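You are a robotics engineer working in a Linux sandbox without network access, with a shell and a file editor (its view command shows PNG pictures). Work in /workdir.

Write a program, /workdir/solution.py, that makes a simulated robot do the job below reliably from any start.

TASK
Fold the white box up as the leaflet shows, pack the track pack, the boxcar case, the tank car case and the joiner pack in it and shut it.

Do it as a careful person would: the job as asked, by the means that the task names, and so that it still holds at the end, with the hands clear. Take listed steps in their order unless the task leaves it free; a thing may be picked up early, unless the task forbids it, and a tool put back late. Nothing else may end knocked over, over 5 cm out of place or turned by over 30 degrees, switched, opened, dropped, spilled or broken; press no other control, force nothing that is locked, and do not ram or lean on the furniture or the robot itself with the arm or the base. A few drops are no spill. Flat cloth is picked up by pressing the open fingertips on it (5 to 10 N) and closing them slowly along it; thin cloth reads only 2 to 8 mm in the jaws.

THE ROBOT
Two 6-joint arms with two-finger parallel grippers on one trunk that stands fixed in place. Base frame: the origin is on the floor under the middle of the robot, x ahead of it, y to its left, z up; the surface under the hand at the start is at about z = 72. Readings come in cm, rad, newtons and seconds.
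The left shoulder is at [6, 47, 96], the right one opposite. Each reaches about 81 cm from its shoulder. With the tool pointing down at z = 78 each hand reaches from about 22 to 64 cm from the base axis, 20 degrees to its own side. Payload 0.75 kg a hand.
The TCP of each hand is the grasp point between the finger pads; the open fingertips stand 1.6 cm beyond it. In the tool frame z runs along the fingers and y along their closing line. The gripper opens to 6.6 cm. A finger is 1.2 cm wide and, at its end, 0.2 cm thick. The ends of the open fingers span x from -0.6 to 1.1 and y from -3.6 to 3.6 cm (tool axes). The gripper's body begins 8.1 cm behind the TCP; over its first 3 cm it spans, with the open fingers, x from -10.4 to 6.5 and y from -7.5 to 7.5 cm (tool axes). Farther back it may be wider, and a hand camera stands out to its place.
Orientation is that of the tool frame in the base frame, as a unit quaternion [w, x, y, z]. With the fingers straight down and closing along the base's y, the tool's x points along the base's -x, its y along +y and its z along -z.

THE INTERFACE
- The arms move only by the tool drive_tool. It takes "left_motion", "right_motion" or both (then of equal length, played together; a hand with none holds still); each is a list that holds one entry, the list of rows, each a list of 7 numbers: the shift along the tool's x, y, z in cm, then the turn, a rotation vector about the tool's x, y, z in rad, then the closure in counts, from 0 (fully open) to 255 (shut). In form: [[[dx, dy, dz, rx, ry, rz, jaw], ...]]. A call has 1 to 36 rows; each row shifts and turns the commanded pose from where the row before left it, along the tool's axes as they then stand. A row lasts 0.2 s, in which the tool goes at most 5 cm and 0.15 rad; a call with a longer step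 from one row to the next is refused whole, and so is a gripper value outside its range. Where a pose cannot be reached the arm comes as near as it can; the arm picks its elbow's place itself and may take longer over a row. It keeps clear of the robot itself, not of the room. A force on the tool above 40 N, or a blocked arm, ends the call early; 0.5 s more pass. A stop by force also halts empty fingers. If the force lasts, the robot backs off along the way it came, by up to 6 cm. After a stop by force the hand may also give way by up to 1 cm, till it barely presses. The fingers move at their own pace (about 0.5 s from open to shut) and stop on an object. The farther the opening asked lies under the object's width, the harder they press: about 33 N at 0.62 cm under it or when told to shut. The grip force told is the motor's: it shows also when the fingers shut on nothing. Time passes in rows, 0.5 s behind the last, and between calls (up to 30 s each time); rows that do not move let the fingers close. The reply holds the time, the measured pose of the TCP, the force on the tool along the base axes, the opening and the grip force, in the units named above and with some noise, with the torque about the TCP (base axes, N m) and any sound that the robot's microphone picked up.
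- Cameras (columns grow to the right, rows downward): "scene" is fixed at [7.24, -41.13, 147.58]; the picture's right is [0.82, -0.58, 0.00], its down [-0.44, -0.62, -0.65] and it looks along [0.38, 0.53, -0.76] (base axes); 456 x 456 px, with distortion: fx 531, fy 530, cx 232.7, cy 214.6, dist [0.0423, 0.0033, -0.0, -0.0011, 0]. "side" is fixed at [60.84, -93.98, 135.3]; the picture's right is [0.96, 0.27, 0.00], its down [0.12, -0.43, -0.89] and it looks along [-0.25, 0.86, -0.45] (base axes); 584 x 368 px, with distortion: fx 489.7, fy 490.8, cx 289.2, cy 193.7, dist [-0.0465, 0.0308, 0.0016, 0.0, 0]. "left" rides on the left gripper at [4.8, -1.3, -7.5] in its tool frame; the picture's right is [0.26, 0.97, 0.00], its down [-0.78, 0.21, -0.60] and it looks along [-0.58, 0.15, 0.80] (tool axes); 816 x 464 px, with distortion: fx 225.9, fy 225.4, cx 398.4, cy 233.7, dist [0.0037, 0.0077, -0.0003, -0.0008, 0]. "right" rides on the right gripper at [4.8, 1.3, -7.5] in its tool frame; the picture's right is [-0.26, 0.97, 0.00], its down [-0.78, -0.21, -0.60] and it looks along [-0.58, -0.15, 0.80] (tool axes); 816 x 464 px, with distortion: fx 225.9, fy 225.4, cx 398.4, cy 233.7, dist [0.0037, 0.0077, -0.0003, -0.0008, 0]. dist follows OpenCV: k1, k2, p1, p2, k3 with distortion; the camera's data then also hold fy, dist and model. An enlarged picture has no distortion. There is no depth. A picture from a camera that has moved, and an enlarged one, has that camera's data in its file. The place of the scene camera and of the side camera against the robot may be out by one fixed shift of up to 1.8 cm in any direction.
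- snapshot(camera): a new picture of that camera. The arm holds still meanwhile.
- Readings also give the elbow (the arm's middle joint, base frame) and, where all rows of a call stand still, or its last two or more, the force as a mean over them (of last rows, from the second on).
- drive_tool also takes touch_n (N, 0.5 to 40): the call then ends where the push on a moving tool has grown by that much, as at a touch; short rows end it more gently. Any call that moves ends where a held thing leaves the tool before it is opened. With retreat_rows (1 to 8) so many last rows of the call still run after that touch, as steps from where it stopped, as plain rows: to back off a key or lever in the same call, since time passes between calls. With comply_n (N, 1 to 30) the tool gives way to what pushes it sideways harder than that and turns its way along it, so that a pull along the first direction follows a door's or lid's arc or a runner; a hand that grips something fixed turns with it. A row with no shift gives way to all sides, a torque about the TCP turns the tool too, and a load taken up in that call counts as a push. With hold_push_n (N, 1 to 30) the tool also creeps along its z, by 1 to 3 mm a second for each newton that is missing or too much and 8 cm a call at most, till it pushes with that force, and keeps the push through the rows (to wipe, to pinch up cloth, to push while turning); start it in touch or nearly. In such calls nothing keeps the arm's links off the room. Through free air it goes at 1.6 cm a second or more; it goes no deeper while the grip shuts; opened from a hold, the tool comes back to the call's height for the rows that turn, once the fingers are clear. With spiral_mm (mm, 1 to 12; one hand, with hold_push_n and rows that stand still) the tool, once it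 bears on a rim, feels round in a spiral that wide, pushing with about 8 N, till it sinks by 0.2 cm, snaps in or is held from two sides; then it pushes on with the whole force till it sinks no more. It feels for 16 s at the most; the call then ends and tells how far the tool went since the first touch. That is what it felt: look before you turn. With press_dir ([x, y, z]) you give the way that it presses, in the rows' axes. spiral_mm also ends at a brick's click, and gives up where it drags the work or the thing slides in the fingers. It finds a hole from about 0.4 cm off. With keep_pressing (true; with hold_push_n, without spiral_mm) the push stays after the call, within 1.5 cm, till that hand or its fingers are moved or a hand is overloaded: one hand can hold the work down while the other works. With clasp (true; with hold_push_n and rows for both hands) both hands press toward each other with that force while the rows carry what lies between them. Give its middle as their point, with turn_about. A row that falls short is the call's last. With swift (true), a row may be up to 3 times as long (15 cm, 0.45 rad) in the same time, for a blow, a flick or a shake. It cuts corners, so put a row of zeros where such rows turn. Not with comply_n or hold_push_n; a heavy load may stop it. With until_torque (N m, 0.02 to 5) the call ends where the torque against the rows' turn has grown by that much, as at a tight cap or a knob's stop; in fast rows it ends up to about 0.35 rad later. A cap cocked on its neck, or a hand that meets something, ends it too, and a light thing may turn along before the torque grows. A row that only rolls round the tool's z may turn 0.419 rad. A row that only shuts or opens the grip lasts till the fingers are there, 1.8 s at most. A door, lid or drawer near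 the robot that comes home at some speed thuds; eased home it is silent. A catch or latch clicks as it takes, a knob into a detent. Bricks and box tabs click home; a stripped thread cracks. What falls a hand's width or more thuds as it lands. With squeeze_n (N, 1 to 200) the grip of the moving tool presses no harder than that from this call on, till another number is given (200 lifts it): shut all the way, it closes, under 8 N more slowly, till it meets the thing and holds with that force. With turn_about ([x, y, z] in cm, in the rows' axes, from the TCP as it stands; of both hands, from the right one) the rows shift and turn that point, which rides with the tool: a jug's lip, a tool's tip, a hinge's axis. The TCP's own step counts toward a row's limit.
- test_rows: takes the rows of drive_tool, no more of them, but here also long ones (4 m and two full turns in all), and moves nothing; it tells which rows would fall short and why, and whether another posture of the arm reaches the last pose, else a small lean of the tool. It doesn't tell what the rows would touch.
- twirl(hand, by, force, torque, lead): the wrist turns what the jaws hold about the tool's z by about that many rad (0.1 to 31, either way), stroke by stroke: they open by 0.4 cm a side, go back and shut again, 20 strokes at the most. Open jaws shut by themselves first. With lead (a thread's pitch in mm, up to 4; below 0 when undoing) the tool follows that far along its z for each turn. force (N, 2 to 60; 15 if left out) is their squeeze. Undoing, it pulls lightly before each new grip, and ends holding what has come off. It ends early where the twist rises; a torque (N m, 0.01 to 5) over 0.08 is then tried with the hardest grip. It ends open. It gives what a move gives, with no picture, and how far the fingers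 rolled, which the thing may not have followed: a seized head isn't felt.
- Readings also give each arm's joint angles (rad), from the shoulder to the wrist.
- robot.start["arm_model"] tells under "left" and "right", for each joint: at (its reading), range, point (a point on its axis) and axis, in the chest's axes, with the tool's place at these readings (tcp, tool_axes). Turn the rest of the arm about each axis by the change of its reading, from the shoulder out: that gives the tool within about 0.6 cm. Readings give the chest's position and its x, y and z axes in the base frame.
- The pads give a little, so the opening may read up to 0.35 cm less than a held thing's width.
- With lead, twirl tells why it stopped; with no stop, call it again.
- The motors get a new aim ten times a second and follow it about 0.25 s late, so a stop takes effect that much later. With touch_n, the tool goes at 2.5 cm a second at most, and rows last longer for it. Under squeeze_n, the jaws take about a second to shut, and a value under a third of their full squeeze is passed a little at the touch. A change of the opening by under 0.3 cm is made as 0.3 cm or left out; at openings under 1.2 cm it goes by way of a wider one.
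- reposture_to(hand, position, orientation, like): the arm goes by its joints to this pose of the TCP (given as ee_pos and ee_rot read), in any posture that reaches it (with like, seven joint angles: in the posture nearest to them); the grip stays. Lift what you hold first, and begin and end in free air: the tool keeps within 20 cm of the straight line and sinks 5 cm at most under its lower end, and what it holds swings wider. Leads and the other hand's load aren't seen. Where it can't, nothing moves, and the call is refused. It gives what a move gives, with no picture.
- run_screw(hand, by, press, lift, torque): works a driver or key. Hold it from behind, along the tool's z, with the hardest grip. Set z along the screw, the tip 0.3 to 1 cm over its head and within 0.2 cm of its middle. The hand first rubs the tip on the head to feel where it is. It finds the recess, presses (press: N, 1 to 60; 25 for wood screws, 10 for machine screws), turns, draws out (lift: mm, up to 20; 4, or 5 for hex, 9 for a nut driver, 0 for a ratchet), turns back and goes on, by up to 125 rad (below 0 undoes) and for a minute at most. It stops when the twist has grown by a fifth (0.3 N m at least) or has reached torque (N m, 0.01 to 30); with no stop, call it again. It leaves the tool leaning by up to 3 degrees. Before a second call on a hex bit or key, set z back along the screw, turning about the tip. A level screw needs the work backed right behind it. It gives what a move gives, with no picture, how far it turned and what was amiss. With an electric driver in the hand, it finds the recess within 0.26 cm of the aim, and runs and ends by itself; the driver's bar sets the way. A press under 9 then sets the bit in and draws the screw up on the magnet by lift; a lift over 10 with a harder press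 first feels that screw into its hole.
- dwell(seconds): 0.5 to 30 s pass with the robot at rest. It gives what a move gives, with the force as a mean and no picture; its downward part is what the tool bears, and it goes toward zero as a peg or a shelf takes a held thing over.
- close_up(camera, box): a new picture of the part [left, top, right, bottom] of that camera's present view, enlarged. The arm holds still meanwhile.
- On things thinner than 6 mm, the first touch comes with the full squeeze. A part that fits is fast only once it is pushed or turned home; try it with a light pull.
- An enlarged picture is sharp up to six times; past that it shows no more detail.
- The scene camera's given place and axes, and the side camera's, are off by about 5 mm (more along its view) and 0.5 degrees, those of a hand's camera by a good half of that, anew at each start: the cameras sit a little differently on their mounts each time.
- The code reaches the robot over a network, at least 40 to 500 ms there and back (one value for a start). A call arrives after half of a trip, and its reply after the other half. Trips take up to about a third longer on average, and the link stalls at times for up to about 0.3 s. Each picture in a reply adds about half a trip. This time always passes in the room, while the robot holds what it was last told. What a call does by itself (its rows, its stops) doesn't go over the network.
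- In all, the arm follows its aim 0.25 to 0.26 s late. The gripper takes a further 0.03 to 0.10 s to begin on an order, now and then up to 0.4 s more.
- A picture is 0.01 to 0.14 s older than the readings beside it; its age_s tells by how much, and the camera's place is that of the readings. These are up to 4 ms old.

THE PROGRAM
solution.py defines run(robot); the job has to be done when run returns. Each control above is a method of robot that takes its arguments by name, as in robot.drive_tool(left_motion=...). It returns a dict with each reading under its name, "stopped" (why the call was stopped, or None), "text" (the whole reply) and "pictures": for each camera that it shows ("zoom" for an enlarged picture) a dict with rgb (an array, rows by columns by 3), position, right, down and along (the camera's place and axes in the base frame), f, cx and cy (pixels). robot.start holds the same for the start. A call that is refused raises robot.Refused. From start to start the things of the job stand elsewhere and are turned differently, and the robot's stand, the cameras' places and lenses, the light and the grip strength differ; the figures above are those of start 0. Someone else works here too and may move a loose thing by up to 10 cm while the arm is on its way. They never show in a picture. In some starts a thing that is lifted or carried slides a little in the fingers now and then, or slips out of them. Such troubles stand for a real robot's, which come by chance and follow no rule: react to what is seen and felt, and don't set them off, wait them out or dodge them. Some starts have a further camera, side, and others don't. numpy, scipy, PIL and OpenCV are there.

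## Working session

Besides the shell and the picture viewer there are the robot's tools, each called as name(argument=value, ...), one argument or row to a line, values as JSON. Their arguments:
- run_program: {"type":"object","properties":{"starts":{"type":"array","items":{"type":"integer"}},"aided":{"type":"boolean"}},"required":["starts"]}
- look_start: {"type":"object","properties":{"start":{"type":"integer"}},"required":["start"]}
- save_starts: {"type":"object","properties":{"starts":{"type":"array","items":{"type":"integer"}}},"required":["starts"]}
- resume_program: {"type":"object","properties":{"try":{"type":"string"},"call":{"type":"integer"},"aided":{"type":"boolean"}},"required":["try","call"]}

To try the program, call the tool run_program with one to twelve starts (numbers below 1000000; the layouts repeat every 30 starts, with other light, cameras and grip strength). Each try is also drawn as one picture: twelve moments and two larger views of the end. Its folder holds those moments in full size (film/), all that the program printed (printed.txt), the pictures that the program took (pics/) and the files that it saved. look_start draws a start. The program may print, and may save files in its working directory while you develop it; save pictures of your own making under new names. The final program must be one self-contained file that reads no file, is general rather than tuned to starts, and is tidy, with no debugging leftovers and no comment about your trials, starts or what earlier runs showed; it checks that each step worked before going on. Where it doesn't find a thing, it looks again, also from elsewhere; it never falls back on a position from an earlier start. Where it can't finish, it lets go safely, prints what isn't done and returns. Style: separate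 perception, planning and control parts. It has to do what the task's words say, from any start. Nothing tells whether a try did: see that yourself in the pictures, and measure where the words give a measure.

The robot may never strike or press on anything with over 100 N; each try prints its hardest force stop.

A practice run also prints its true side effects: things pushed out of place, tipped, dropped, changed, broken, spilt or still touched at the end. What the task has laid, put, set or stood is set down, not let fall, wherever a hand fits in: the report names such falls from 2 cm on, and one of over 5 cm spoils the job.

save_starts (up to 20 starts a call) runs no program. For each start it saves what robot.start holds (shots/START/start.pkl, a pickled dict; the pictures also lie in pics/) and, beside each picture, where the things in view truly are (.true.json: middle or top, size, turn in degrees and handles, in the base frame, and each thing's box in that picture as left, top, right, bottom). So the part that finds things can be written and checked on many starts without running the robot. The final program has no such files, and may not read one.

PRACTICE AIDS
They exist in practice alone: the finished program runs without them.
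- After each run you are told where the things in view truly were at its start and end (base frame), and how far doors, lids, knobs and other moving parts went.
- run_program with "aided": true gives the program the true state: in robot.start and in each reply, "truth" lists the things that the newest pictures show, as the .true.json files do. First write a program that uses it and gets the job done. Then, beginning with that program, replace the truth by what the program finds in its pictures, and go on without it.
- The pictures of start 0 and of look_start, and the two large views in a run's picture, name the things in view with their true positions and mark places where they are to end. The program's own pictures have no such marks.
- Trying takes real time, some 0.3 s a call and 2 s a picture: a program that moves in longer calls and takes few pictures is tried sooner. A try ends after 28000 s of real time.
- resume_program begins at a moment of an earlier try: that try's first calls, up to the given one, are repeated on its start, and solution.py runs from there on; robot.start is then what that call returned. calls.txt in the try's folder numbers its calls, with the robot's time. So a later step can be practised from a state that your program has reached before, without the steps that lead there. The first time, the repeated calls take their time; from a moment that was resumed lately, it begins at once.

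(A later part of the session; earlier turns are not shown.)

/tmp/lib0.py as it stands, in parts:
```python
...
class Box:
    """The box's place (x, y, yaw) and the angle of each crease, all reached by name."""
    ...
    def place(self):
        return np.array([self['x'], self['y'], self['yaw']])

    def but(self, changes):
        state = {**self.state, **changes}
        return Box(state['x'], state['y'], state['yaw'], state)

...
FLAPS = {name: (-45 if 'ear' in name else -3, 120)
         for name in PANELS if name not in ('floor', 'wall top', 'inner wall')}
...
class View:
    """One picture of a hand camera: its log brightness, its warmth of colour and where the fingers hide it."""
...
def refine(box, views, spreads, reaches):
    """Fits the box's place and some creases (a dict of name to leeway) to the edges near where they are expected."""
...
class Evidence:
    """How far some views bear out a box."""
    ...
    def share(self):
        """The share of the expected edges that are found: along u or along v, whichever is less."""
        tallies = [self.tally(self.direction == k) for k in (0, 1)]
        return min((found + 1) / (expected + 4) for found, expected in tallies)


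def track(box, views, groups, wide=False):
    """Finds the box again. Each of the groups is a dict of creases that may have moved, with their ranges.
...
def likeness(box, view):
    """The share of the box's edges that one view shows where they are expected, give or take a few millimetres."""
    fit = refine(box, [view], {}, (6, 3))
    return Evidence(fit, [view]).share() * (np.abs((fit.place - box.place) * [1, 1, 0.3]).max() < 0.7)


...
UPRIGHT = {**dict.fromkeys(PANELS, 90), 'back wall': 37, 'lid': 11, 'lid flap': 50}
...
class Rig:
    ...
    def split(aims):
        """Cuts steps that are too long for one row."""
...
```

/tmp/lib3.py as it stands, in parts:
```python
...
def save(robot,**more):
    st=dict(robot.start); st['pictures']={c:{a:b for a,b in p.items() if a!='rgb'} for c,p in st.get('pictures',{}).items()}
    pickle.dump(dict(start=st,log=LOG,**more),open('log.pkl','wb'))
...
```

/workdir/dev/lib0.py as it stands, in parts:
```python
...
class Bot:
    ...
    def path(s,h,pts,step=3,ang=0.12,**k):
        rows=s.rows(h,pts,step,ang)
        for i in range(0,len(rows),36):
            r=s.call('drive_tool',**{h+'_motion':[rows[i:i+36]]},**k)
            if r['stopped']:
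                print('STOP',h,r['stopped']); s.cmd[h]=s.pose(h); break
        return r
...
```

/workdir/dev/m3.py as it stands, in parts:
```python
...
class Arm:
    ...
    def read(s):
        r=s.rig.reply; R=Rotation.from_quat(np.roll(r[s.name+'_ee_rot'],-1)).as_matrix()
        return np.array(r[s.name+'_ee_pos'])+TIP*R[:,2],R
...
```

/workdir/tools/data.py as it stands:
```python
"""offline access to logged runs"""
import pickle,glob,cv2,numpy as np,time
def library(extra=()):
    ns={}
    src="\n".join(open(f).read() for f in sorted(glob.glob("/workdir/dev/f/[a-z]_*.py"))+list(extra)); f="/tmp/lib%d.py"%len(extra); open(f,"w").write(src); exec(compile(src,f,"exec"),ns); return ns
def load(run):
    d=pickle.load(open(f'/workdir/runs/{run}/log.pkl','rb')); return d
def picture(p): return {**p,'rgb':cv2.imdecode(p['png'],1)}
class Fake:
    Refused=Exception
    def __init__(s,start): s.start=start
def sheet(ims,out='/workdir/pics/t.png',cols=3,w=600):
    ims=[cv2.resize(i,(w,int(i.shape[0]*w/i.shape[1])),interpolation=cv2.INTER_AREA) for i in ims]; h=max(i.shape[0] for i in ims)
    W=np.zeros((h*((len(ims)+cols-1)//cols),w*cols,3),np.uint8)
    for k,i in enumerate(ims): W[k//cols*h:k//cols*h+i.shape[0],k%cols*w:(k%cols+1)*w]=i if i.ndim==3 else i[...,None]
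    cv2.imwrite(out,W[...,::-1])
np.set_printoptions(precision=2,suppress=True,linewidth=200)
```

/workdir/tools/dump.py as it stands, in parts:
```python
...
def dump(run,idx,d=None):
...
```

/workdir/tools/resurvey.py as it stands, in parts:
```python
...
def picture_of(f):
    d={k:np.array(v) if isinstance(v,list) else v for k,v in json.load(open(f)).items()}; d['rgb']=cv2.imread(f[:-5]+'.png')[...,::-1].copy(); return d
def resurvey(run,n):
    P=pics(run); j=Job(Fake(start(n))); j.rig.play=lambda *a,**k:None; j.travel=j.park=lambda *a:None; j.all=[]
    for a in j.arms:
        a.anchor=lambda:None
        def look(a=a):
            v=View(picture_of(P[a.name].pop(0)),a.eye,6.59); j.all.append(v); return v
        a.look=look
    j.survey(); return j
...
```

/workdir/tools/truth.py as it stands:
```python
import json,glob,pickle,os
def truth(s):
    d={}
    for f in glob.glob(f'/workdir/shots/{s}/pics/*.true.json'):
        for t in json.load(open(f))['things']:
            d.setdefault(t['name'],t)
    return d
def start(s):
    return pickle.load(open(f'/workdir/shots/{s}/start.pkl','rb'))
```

View /workdir/pics/end074a.png

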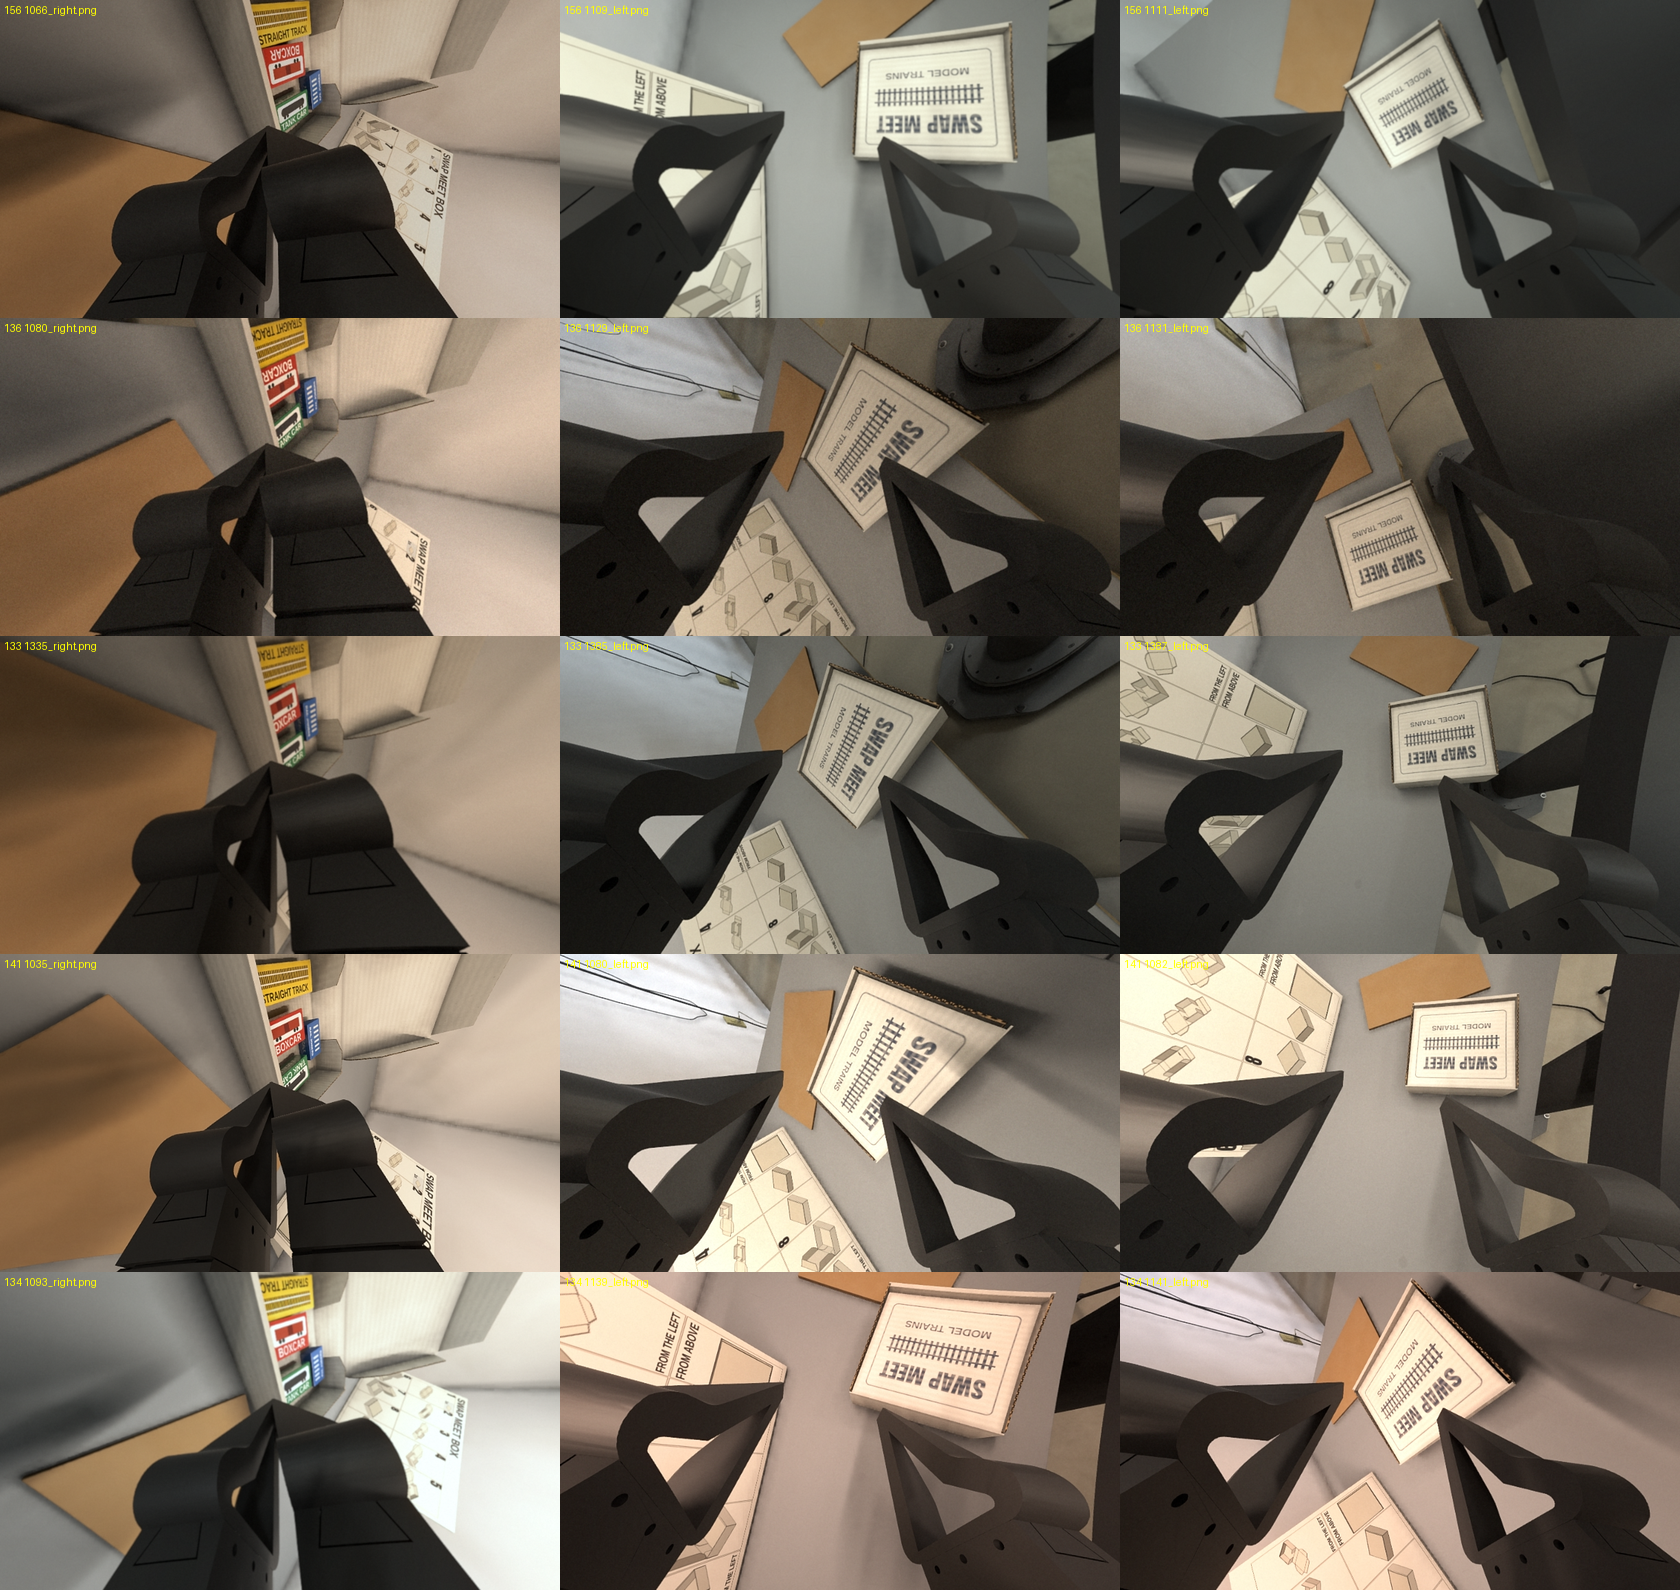

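View /workdir/pics/end074b.png

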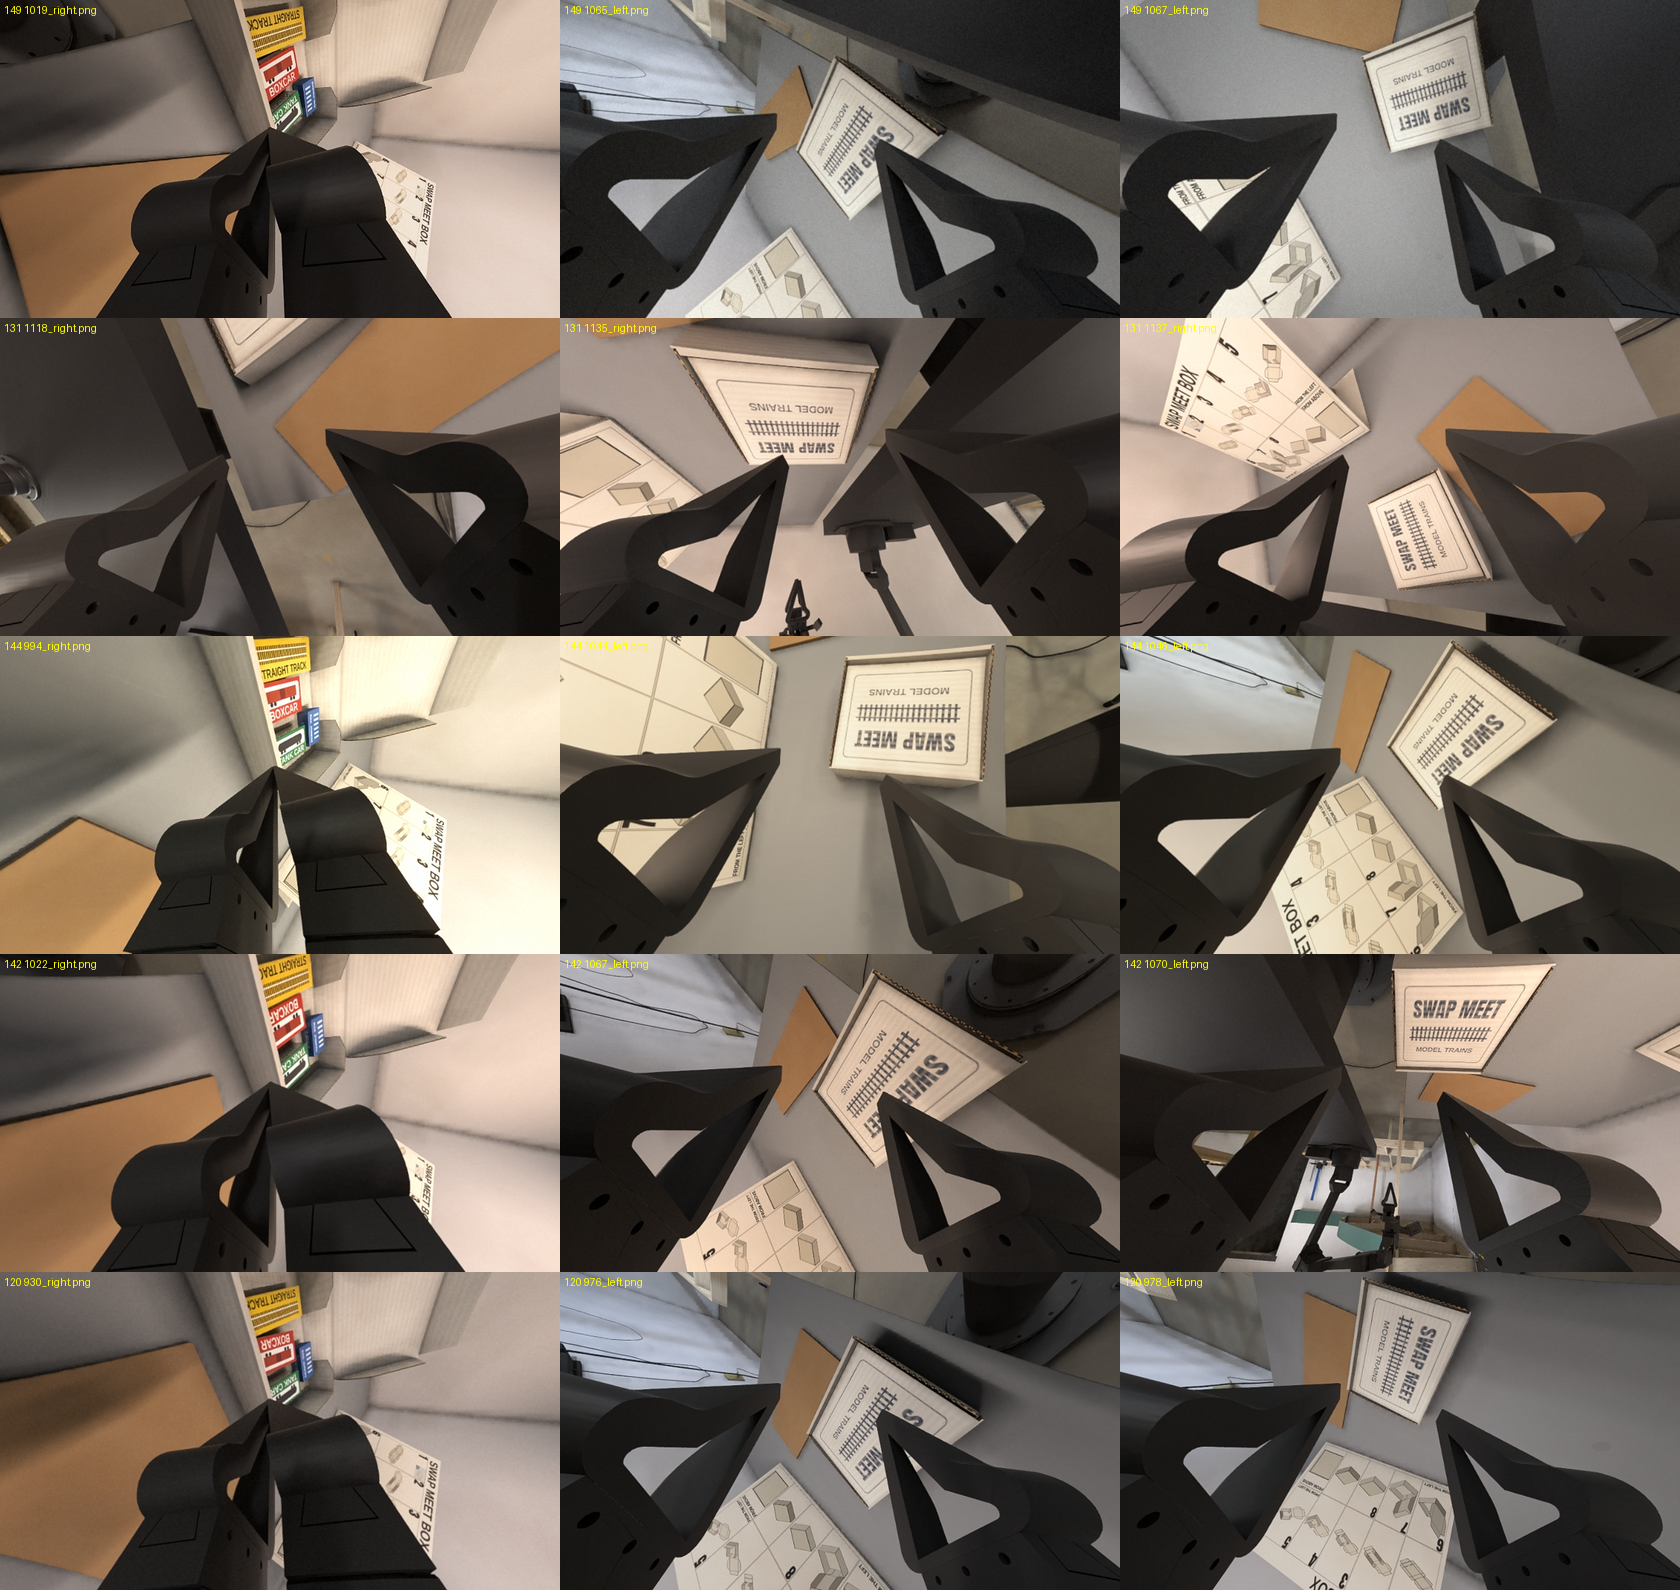

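```bash
cd /workdir; sed -n 111,229p dev/f/e_job.py; grep -n "no longer where" dev/f/*.py; python3 - <<'EOF'
import re
L=[l.split() for l in open('runs/074_start133/calls.txt')]
print(L[:3])
print([(l[0],l[1]) for l in L if 'reposture' in l[-1]])
for n in 156,144:
    L=[l.split() for l in open(f'runs/074_start{n}/calls.txt')]
    print(n,[(l[0],l[1]) for l in L if 'reposture' in l[-1]])
EOF
```

```text
    def expect(self, angles, *doubts):
        """Notes the angles that a move should leave, and the creases (dicts of name to range) to look at after it."""
        self.box, self.doubts = self.box.but(angles), doubts

    def observe(self, arm):
        """Looks at the box till its place and the creases in doubt are known."""
        names, views, spots = [name for ranges in self.doubts for name in ranges], [], []
        for looked in range(3):
            goals = self.lookouts[arm].telling(self.box, names, self.samples[arm], self.other(arm).hand(), spots)
            views, spots = views + self.looks(arm, goals), spots + [goal['p'] for goal in goals]
            for wide in False, True:
                box = track(self.box, views, self.doubts, wide)
                evidence = Evidence(box, views)
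                lenient = looked == 2 and self.attempt >= 2
                known = not any(map(evidence.denies, names)) if lenient else all(map(evidence.confirms, names))
                if known and evidence.share() > 0.6 - 0.05 * looked:
                    self.box, self.views, self.doubts = box, views, ()
                    return
        raise Trouble('the box does not look as expected')

    def approach(self, arm, goal):
        """Goes to a pose above the work, and makes sure that the box is still where it was seen."""
        self.travel(arm, goal)
        seen = self.box
        if likeness(seen, arm.look()) > 0.37:
            return
        self.observe(arm)
        if np.abs((self.box.place - seen.place) * [1, 1, 0.3]).max() > 0.6:
            raise Trouble('the box is no longer where it was')
        self.travel(arm, goal)

    def arrange(self, *needs, wishes=(), near=None):
        """Moves the box, if need be, to where each list of ways has an easy one. Gives the best of the first list."""
        for moves in range(4):
            choosy = self.attempt >= 2 and not moves
            if near is None and not choosy and self.room.standing(needs, self.box) > FAIR / (1 + 2 * moves):
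                break
            place = self.room.site(self.box, needs, self.ways.movers(self.box), wishes, near, 0.1 if choosy else 0.4,
                                   cramped=self.attempt >= 3)
            if np.allclose(place, self.box.place):
                break
            self.shift(place)
            near = None
        return self.room.choose(needs[0], self.box)

    def shift(self, place):
        start, ends = self.box, np.array([self.box.place, place])
        way = max(self.ways.movers(start), key=lambda way: self.room.fitness(way, start, ends).min())
        stages = [start.moved(stage) for stage in np.linspace(*ends, 13)]
        path, gap = stages[3::3], min(self.room.slabs['board'].outside(border(box)).min() for box in stages)
        self.park(self.other(way.arm))
        if isinstance(way, Drag):
            self.drag(way, path)
        else:
            self.pinch(way)
            self.box = path[-1]
            way.arm.go(*[way.pose(box, 3.4) for box in path], STILL, STILL, step=1.5, swing=0.06)
            way.arm.settle()
            way.arm.let_go(4.5)
        self.observe(way.arm)
        if gap < 1:
            self.seek(['board'], self.views if gap > 0.2 else ())
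            self.seek(self.room.unpacked())

    def abut(self, way):
        """Brings the fingertips up to the board's edge."""
        self.travel(way.arm, way.pose(-1, 6))
        way.arm.go(way.pose(-1, 0.8), STILL)
        way.arm.settle()
        way.arm.go(way.pose(-0.8), way.pose(-0.2), STILL, step=0.5)
        way.arm.settle()

    def drag(self, way, path):
        """Drags the flat blank. If the board lies on it, the other hand stops the board from coming along."""
        arm, other, board = way.arm, self.other(way.arm), self.room.slabs['board']
        covered = border(self.box)[board.outside(border(self.box)) < 0.2]
        self.approach(arm, way.pose(self.box, 6))
        if len(covered):
            way_back = self.box.origin - path[-1].origin
            stop = self.room.push(self.ways.pushes([other], board, 0), way_back, covered.mean(0))
            self.abut(stop)
        push = 18 if len(covered) else 12
        arm.land(way.pose(self.box), push)
        for box in path:
            self.box = box
            arm.bear(push - 2, push + 8)
            arm.go(way.pose(box), STILL, step=1.2)
        arm.settle(1)
        arm.go(dict(p=arm.pose()[0], F=0 * Z), dict(p=arm.pose()[0] + 2 * Z))
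        if len(covered):
            other.go(stop.pose(-1), stop.pose(-1, 6))
            self.park(other)

    def pinch(self, way):
        arm = way.arm
        self.approach(arm, dict(backed(way.pose(self.box), 4.2), w=3.0))
        arm.settle()
        arm.go(way.pose(self.box), step=1)
        arm.go(dict(w=0), STILL, squeeze_n=200)

    def withdraw(self):
        """Opens the jaws a little and draws both hands back from whatever they are at."""
        for arm in self.arms:
            for distance in (7, 4, 2):
                with contextlib.suppress(Trouble):
                    if arm.p[2] < 20:
                        arm.let_go(distance, min(OPEN, max(arm.width, 1) + 1))
                    break

    def look_afresh(self):
        """After trouble: hands off, and nothing is taken for granted about the box's place and its loose flaps."""
        self.withdraw()
        if self.views:
            self.doubts = [ranges if len(ranges) > 1 else {name: FLAPS[name] for name in ranges}
                           for ranges in self.doubts]
            self.park(self.right)
            self.observe(self.left)


dev/f/e_job.py:139:            raise Trouble('the box is no longer where it was')
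dev/f/e_job.py:556:            raise Trouble(f'the {way.name} is no longer where it was')
[['1', '0.8', 's', 'reposture_to'], ['2', '1.7', 's', 'reposture_to'], ['3', '5.6', 's', 'drive_tool']]
[('1', '0.8'), ('2', '1.7')]
156 [('1', '0.9'), ('2', '1.8')]
144 [('1', '1.0'), ('2', '2.0')]
```

```bash
cd /workdir; python3 - <<'EOF'
from PIL import Image, ImageDraw
import glob,os,json
fs=sorted(glob.glob('runs/074_start133/pics/*.png'),key=lambda f:int(os.path.basename(f).split('_')[0]))
print(len(fs))
sel=fs[-100:-10]
o=Image.new('RGB',(9*204,10*116))
for i,f in enumerate(sel):
    im=Image.open(f).convert('RGB').resize((204,116),Image.LANCZOS); ImageDraw.Draw(im).text((2,2),os.path.basename(f)[:-4],fill=(255,0,255)); o.paste(im,(204*(i%9),116*(i//9)))
o.save('pics/t.png')
EOF
grep -n "def likeness" -A14 dev/f/b_perception.py
```

```text
257
419:def likeness(box, view):
420-    """The share of the box's edges that one view shows where they are expected, give or take a few millimetres."""
421-    fit = refine(box, [view], {}, (6, 3))
422-    return Evidence(fit, [view]).share() * (np.abs((fit.place - box.place) * [1, 1, 0.3]).max() < 0.7)
423-
424-
425-def calibrate(box, matches, eyes, scales):
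426-    """Fits the flat blank's place and both eyes' values to the matched edges."""
427-    def adopt(x):
428-        for eye, values in zip(eyes, np.split(x[3:], len(eyes))):
429-            eye.learn(values)
430-        return Box(*x[:3])
431-
432-    def errors(x):
433-        blank = adopt(x)
```

View /workdir/pics/t.png

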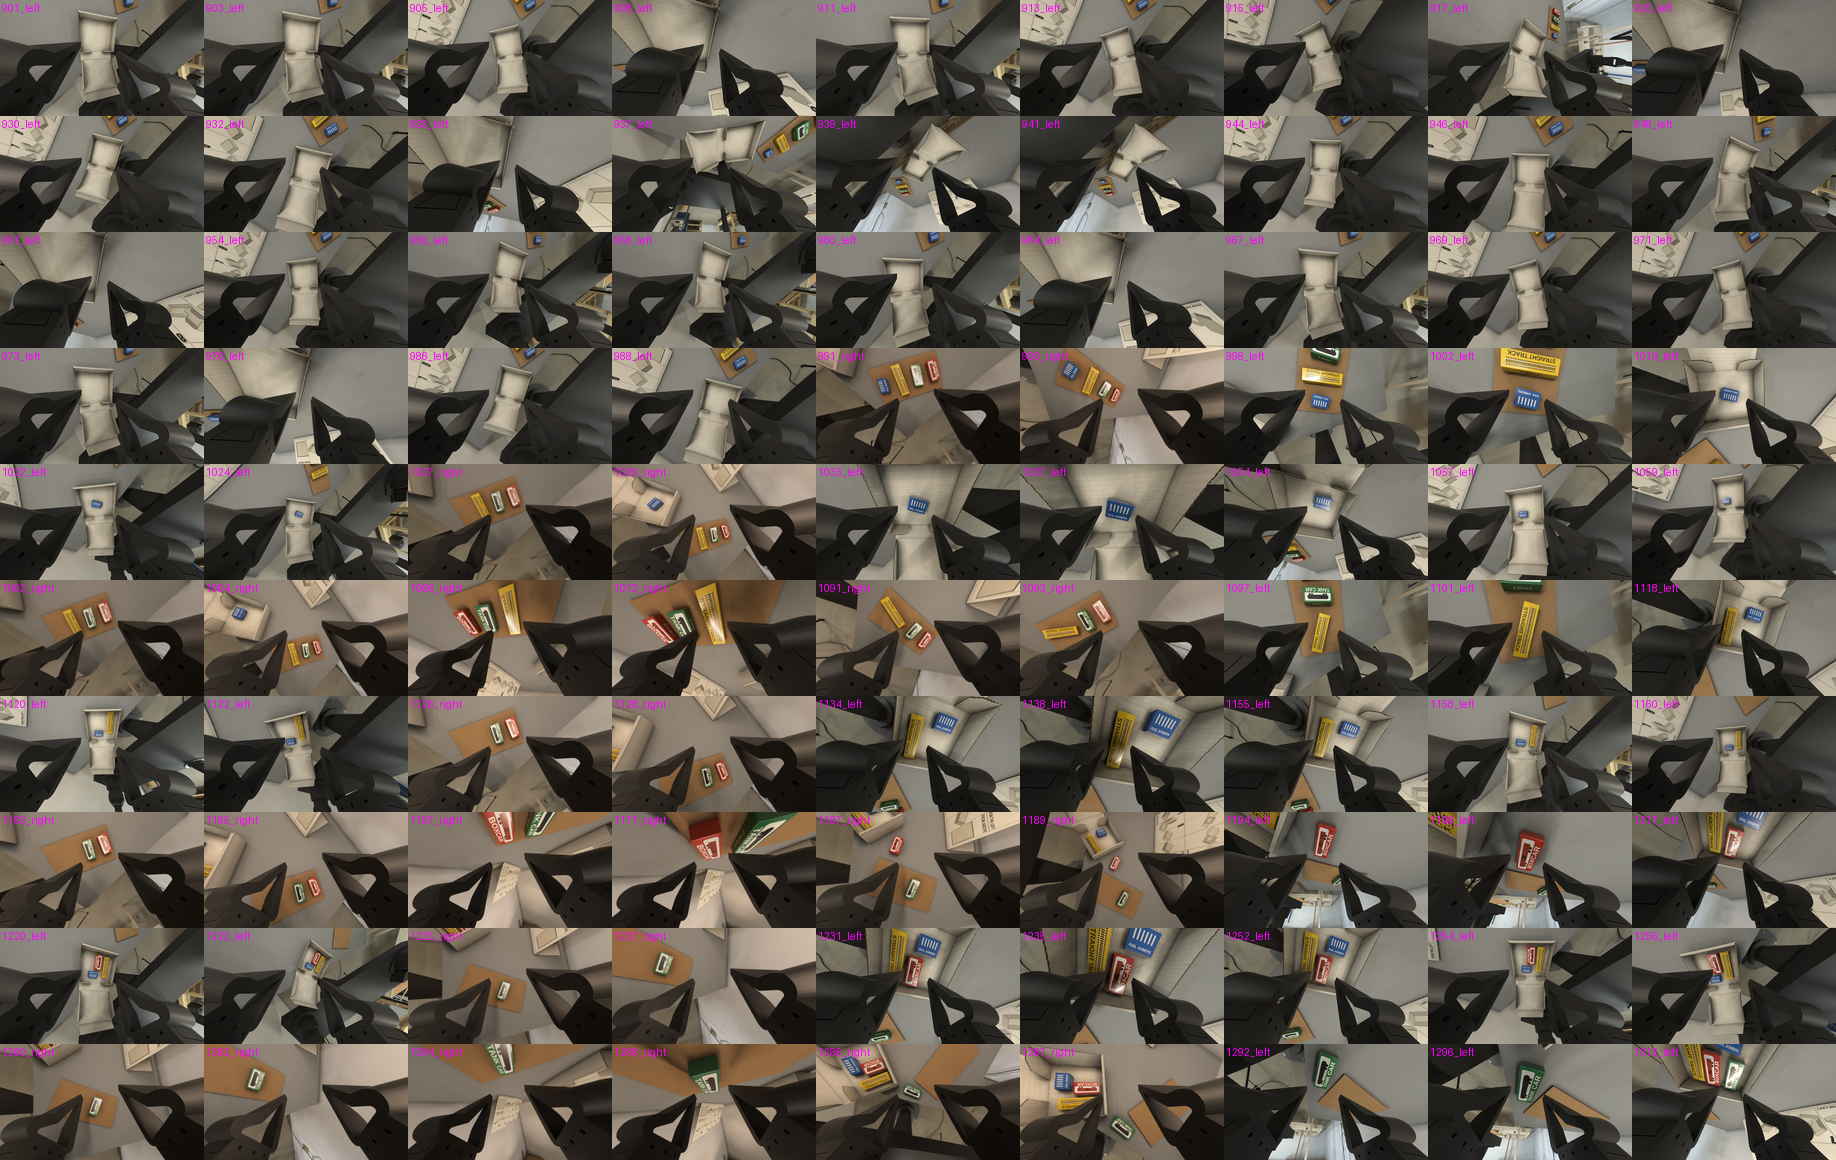

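save_starts(
  starts=[133],
)

```text
shots/133: start.pkl, pics/000_scene.true.json, pics/000_right.true.json, pics/000_left.true.json, pics/000_side.true.json
```

```bash
cd /workdir; cat tools/resurvey.py; grep -n "^def track" -A32 dev/f/b_perception.py; sed -n 95,110p dev/f/c_planning.py; sed -n 568,598p dev/f/c_planning.py; ls runs/074_start133/pics | grep png | sort -n | awk -F_ '$1>820 && $1<1000' | tr '\n' ' '; ls runs/074_start133/film
```

```text
"""replays the survey of a run from its saved pictures"""
import sys,os,re,json,glob; sys.path.insert(0,'/workdir/tools')
from data import *
from truth import start
L=library(); globals().update(L)
def pics(run):
    out={'left':[],'right':[]}
    for f in sorted(glob.glob(f'/workdir/runs/{run}/pics/*.json'),key=lambda p:int(os.path.basename(p).split('_')[0]))[4:]:
        cam=f[:-5].split('_')[-1]
        if cam in out: out[cam].append(f)
    return out
def picture_of(f):
    d={k:np.array(v) if isinstance(v,list) else v for k,v in json.load(open(f)).items()}; d['rgb']=cv2.imread(f[:-5]+'.png')[...,::-1].copy(); return d
def resurvey(run,n):
    P=pics(run); j=Job(Fake(start(n))); j.rig.play=lambda *a,**k:None; j.travel=j.park=lambda *a:None; j.all=[]
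    for a in j.arms:
        a.anchor=lambda:None
        def look(a=a):
            v=View(picture_of(P[a.name].pop(0)),a.eye,6.59); j.all.append(v); return v
        a.look=look
    j.survey(); return j
if __name__=='__main__':
    for run in sys.argv[1:]:
        j=resurvey(run,int(run.split('start')[1])); r=j.room
        print(run,j.box.place.round(1),'edge',r.edge,'wall',r.wall,'leaf',r.leaflet.place,{k[:4]:v.place.round(1).tolist() for k,v in r.slabs.items()})
        pickle.dump(dict(box=j.box.place,edge=r.edge,wall=r.wall,leaf=r.leaflet.place,slabs={k:(v.place,v.base) for k,v in r.slabs.items()},values=[a.eye.values for a in j.arms]),open(f'/tmp/{run}.pkl','wb'))
398:def track(box, views, groups, wide=False):
399-    """Finds the box again. Each of the groups is a dict of creases that may have moved, with their ranges.
400-
401-    Any other panel that is not where it was is looked for as well.
402-    """
403-    loose = [name for ranges in groups for name in ranges]
404-    if wide:
405-        box = relocate(box, views, loose)
406-    box = locate(box, views, loose)
407-    for ranges in groups + groups[:-1]:
408-        box = scan(box, views, ranges)
409-    leeway = {**{name: 2 for name in FLAPS if abs(box[name]) > 5}, **dict.fromkeys(loose, 6)}
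410-    box = refine(box, views, leeway, (4, 3))
411-    evidence = Evidence(box, views)
412-    for name in filter(evidence.denies, FLAPS):
413-        shape = scan(box, views, {name: FLAPS[name]})
414-        if Evidence(shape, views).confirms(name) and support(shape, views, 2) > support(box, views, 2) + 6:
415-            box = shape
416-    return refine(box, views, leeway, (2,))
417-
418-
419-def likeness(box, view):
420-    """The share of the box's edges that one view shows where they are expected, give or take a few millimetres."""
421-    fit = refine(box, [view], {}, (6, 3))
422-    return Evidence(fit, [view]).share() * (np.abs((fit.place - box.place) * [1, 1, 0.3]).max() < 0.7)
423-
424-
425-def calibrate(box, matches, eyes, scales):
426-    """Fits the flat blank's place and both eyes' values to the matched edges."""
427-    def adopt(x):
428-        for eye, values in zip(eyes, np.split(x[3:], len(eyes))):
429-            eye.learn(values)
430-        return Box(*x[:3])
class Pinch(Way):
    """The jaws hold a standing side wall (`side` is 1 for the right one); `roll` lifts that side of the box."""

    @property
    def cost(self):
        return abs(self.lean) / 60 + 0.2 * (self.arm.name == 'right')

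    def pose(self, box, z=3.3, roll=0.0):
        raised = turn(box.R[:, 1], -self.side * roll)
        return dict(p=box.at(-9.1 * self.side, self.v) + raised @ box.R @ [18.2 * self.side, 0, z],
                    R=raised @ box.R @ turn(X, self.lean) @ tool(self.flip * X))

    def poses(self, box):
        return [(self.arm, [dict(self.pose(box, z), w=3.0) for z in (7.5, 3.3)])]


    w, middle = goal.get('w', arm.w), np.array([35, 28 if arm.name == 'left' else -24])
    shape = np.array([*hand_points(max(w, arm.w)), *load])

    def above(p, R, height, inward):
        for extra in (0, 2, 4, 7, 11):
            point = np.r_[p[:2] + inward * (middle - p[:2]), max(p[2], height)] + extra * unit(arm.kin.shoulder - p)
            q = arm.kin.inverse(point, R)
            if arm.kin.margin(q) > -0.02:
                return [dict(q=q, w=w)]
        return []

    def clearance(stops):
        path = [a['q'] + (b['q'] - a['q']) * t for a, b in zip(stops, stops[1:]) for t in np.linspace(0, 1, 9)]
        hands = np.array([p + shape @ R.T for p, R in map(arm.kin.forward, path)])
        gap = min(room.gaps(hands).min(), hands[..., 2].min() - 3, apart(hands, other).min(), 1.5)
        return gap - 2 * (not overhead(hands, box, 1.5).all())

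    ends, options = ((arm.p, arm.R), (goal['p'], goal['R'])), []
    for height, inward in (7, 0), (10, 0), (15, 0), (12, 0.4), (22, 0), (22, 0.4), (22, 0.8), (29, 0.4), (29, 0.8):
        stops = above(*ends[0], height, 0) + above(*ends[1], height, 0)
        if len(stops) == 2:
            stops[1:1] = [stop for end in ends if inward for stop in above(*end, height, inward)]
            options.append((clearance(stops) - 0.01 * len(options), stops))
            if options[-1][0] > 1.2:
                break
    if not options:
        raise Trouble(f'the {arm.name} hand finds no way to {np.round(goal["p"])}')
    first, *rest = max(options, key=lambda option: option[0])[1]
    return [dict(p=arm.kin.forward(first['q'])[0], F=0 * Z), *rest, goal]


831_left.png 833_left.png 836_left.png 848_left.png 850_left.png 853_right.png 855_right.png 857_right.png 879_left.png 881_left.png 884_left.png 887_left.png 889_left.png 891_left.png 893_left.png 896_left.png 899_left.png 901_left.png 903_left.png 905_left.png 908_left.png 911_left.png 913_left.png 915_left.png 917_left.png 920_left.png 930_left.png 932_left.png 935_left.png 937_left.png 939_left.png 941_left.png 944_left.png 946_left.png 948_left.png 951_left.png 954_left.png 956_left.png 958_left.png 960_left.png 964_left.png 967_left.png 969_left.png 971_left.png 973_left.png 976_left.png 986_left.png 988_left.png 991_right.png 993_right.png 998_left.png 00_0s.png
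01_67s.png
02_126s.png
03_294s.png
04_477s.png
05_744s.png
06_1021s.png
07_1277s.png
08_1586s.png
09_2201s.png
10_2726s.png
11_3278s.png
```

```bash
cd /workdir; cat > /tmp/r133.py <<'EOF'
import sys; sys.argv=sys.argv[:1]
exec(open('/workdir/tools/resurvey.py').read().split("if __name__")[0])
j=resurvey('074_start133',133); eye=j.left.eye
pickle.dump([a.eye.values for a in j.arms],open('/tmp/v133.pkl','wb'))
def V(k,w=6.59): return View(picture_of(f'/workdir/runs/074_start133/pics/{k}_left.json'),eye,w)
box=Box(38,13,10).but(UPRIGHT); D=({'back wall':(0,70),'lid':(-5,35)},)
box=track(box,[V(879),V(881)],D,True); print(box.place.round(2),{k:round(box[k]) for k in FLAPS})
np.set_printoptions(suppress=True)
for g in ([879,881],884,[887,889],[891,893],896,[899,901],[903,905],908,[911,913],[915,917],920,[930,932],935,[937,939],[941],[944,946],[948],951,[954,956],[958,960],964,[967,969],[971,973],976,[986,988]):
    if isinstance(g,int):
        v=V(g,3.0); fit=refine(box,[v],{},(6,3)); print('approach',g,'likeness %.2f'%likeness(box,v),'share %.2f'%Evidence(fit,[v]).share(),'fit',fit.place.round(2),'cam',np.round(v.origin if hasattr(v,'origin') else 0,1),flush=True)
    else:
        vs=[V(k) for k in g]; box=track(box,vs,(),False); s=Evidence(box,vs).share()
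        if s<0.6: box=track(box,vs,(),True); s=Evidence(box,vs).share()
        print(g,box.place.round(2),'share %.2f'%s,{k:round(box[k]) for k in ('back wall','lid','lid flap','left lid wing','right lid wing')},flush=True)
EOF
OMP_NUM_THREADS=1 python3 /tmp/r133.py; python3 - <<'EOF'
from PIL import Image, ImageDraw
o=Image.new('RGB',(3*612,3*348))
for i,k in enumerate([884,896,908,920,935,951,964,976,901]):
    im=Image.open(f'/workdir/runs/074_start133/pics/{k}_left.png').convert('RGB').resize((612,348),Image.LANCZOS); ImageDraw.Draw(im).text((2,2),str(k),fill=(255,0,255)); o.paste(im,(612*(i%3),348*(i//3)))
o.save('/workdir/pics/t.png')
EOF
```

```text
[41.52 14.5  24.81] {'right side': 91, 'left side': 88, 'right front ear': 90, 'left front ear': 90, 'right back ear': 88, 'left back ear': 88, 'front wall': 90, 'back wall': 16, 'lid': 27, 'right lid wing': 92, 'left lid wing': 90, 'lid flap': 52}
[879, 881] [41.54 14.46 24.78] share 0.72 {'back wall': 17, 'lid': 26, 'lid flap': 52, 'left lid wing': 89, 'right lid wing': 92}
approach 884 likeness 0.05 share 0.05 fit [41.69 14.53 26.34] cam 0
[887, 889] [41.63 16.43 33.34] share 0.73 {'back wall': 18, 'lid': 25, 'lid flap': 52, 'left lid wing': 91, 'right lid wing': 86}
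[891, 893] [41.65 16.99 35.13] share 0.66 {'back wall': 19, 'lid': 25, 'lid flap': 94, 'left lid wing': 94, 'right lid wing': 87}
approach 896 likeness 0.06 share 0.06 fit [41.76 17.07 35.95] cam 0
[899, 901] [41.65 19.13 44.19] share 0.69 {'back wall': 19, 'lid': 25, 'lid flap': 91, 'left lid wing': 96, 'right lid wing': 101}
[903, 905] [41.61 19.36 44.87] share 0.84 {'back wall': 20, 'lid': 24, 'lid flap': 91, 'left lid wing': 96, 'right lid wing': 100}
approach 908 likeness 0.00 share 0.34 fit [41.45 19.66 47.75] cam 0
[911, 913] [41.4  20.86 50.67] share 0.85 {'back wall': 20, 'lid': 25, 'lid flap': 93, 'left lid wing': 97, 'right lid wing': 101}
[915, 917] [41.38 21.14 51.75] share 0.71 {'back wall': 22, 'lid': 22, 'lid flap': 94, 'left lid wing': 98, 'right lid wing': 99}
approach 920 likeness 0.70 share 0.70 fit [41.25 21.73 52.42] cam 0
[930, 932] [40.85 14.5  20.54] share 0.81 {'back wall': 23, 'lid': 22, 'lid flap': 94, 'left lid wing': 96, 'right lid wing': 101}
approach 935 likeness 0.06 share 0.06 fit [40.79 14.74 20.38] cam 0
[937, 939] [41.12 15.88 25.56] share 0.70 {'back wall': 21, 'lid': 24, 'lid flap': 47, 'left lid wing': 95, 'right lid wing': 101}
[941] [41.33 16.46 27.93] share 0.86 {'back wall': 22, 'lid': 22, 'lid flap': 48, 'left lid wing': 97, 'right lid wing': 98}
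[944, 946] [41.35 17.37 31.23] share 0.78 {'back wall': 23, 'lid': 21, 'lid flap': 47, 'left lid wing': 97, 'right lid wing': 99}
[948] [41.35 17.73 32.99] share 0.93 {'back wall': 22, 'lid': 21, 'lid flap': 50, 'left lid wing': 97, 'right lid wing': 100}
approach 951 likeness 0.07 share 0.07 fit [41.5  17.91 35.12] cam 0
[954, 956] [41.54 19.56 40.65] share 0.87 {'back wall': 25, 'lid': 20, 'lid flap': 49, 'left lid wing': 99, 'right lid wing': 100}
[958, 960] [41.47 19.85 41.4 ] share 0.84 {'back wall': 23, 'lid': 20, 'lid flap': 52, 'left lid wing': 97, 'right lid wing': 101}
approach 964 likeness 0.06 share 0.06 fit [41.58 20.02 42.36] cam 0
[967, 969] [41.26 21.39 47.22] share 0.84 {'back wall': 23, 'lid': 19, 'lid flap': 52, 'left lid wing': 97, 'right lid wing': 100}
[971, 973] [41.18 21.74 48.67] share 0.77 {'back wall': 23, 'lid': 19, 'lid flap': 52, 'left lid wing': 98, 'right lid wing': 100}
approach 976 likeness 0.35 share 0.35 fit [41.36 22.09 50.36] cam 0
[986, 988] [40.49 14.32 19.79] share 0.87 {'back wall': 25, 'lid': 18, 'lid flap': 50, 'left lid wing': 96, 'right lid wing': 100}
```

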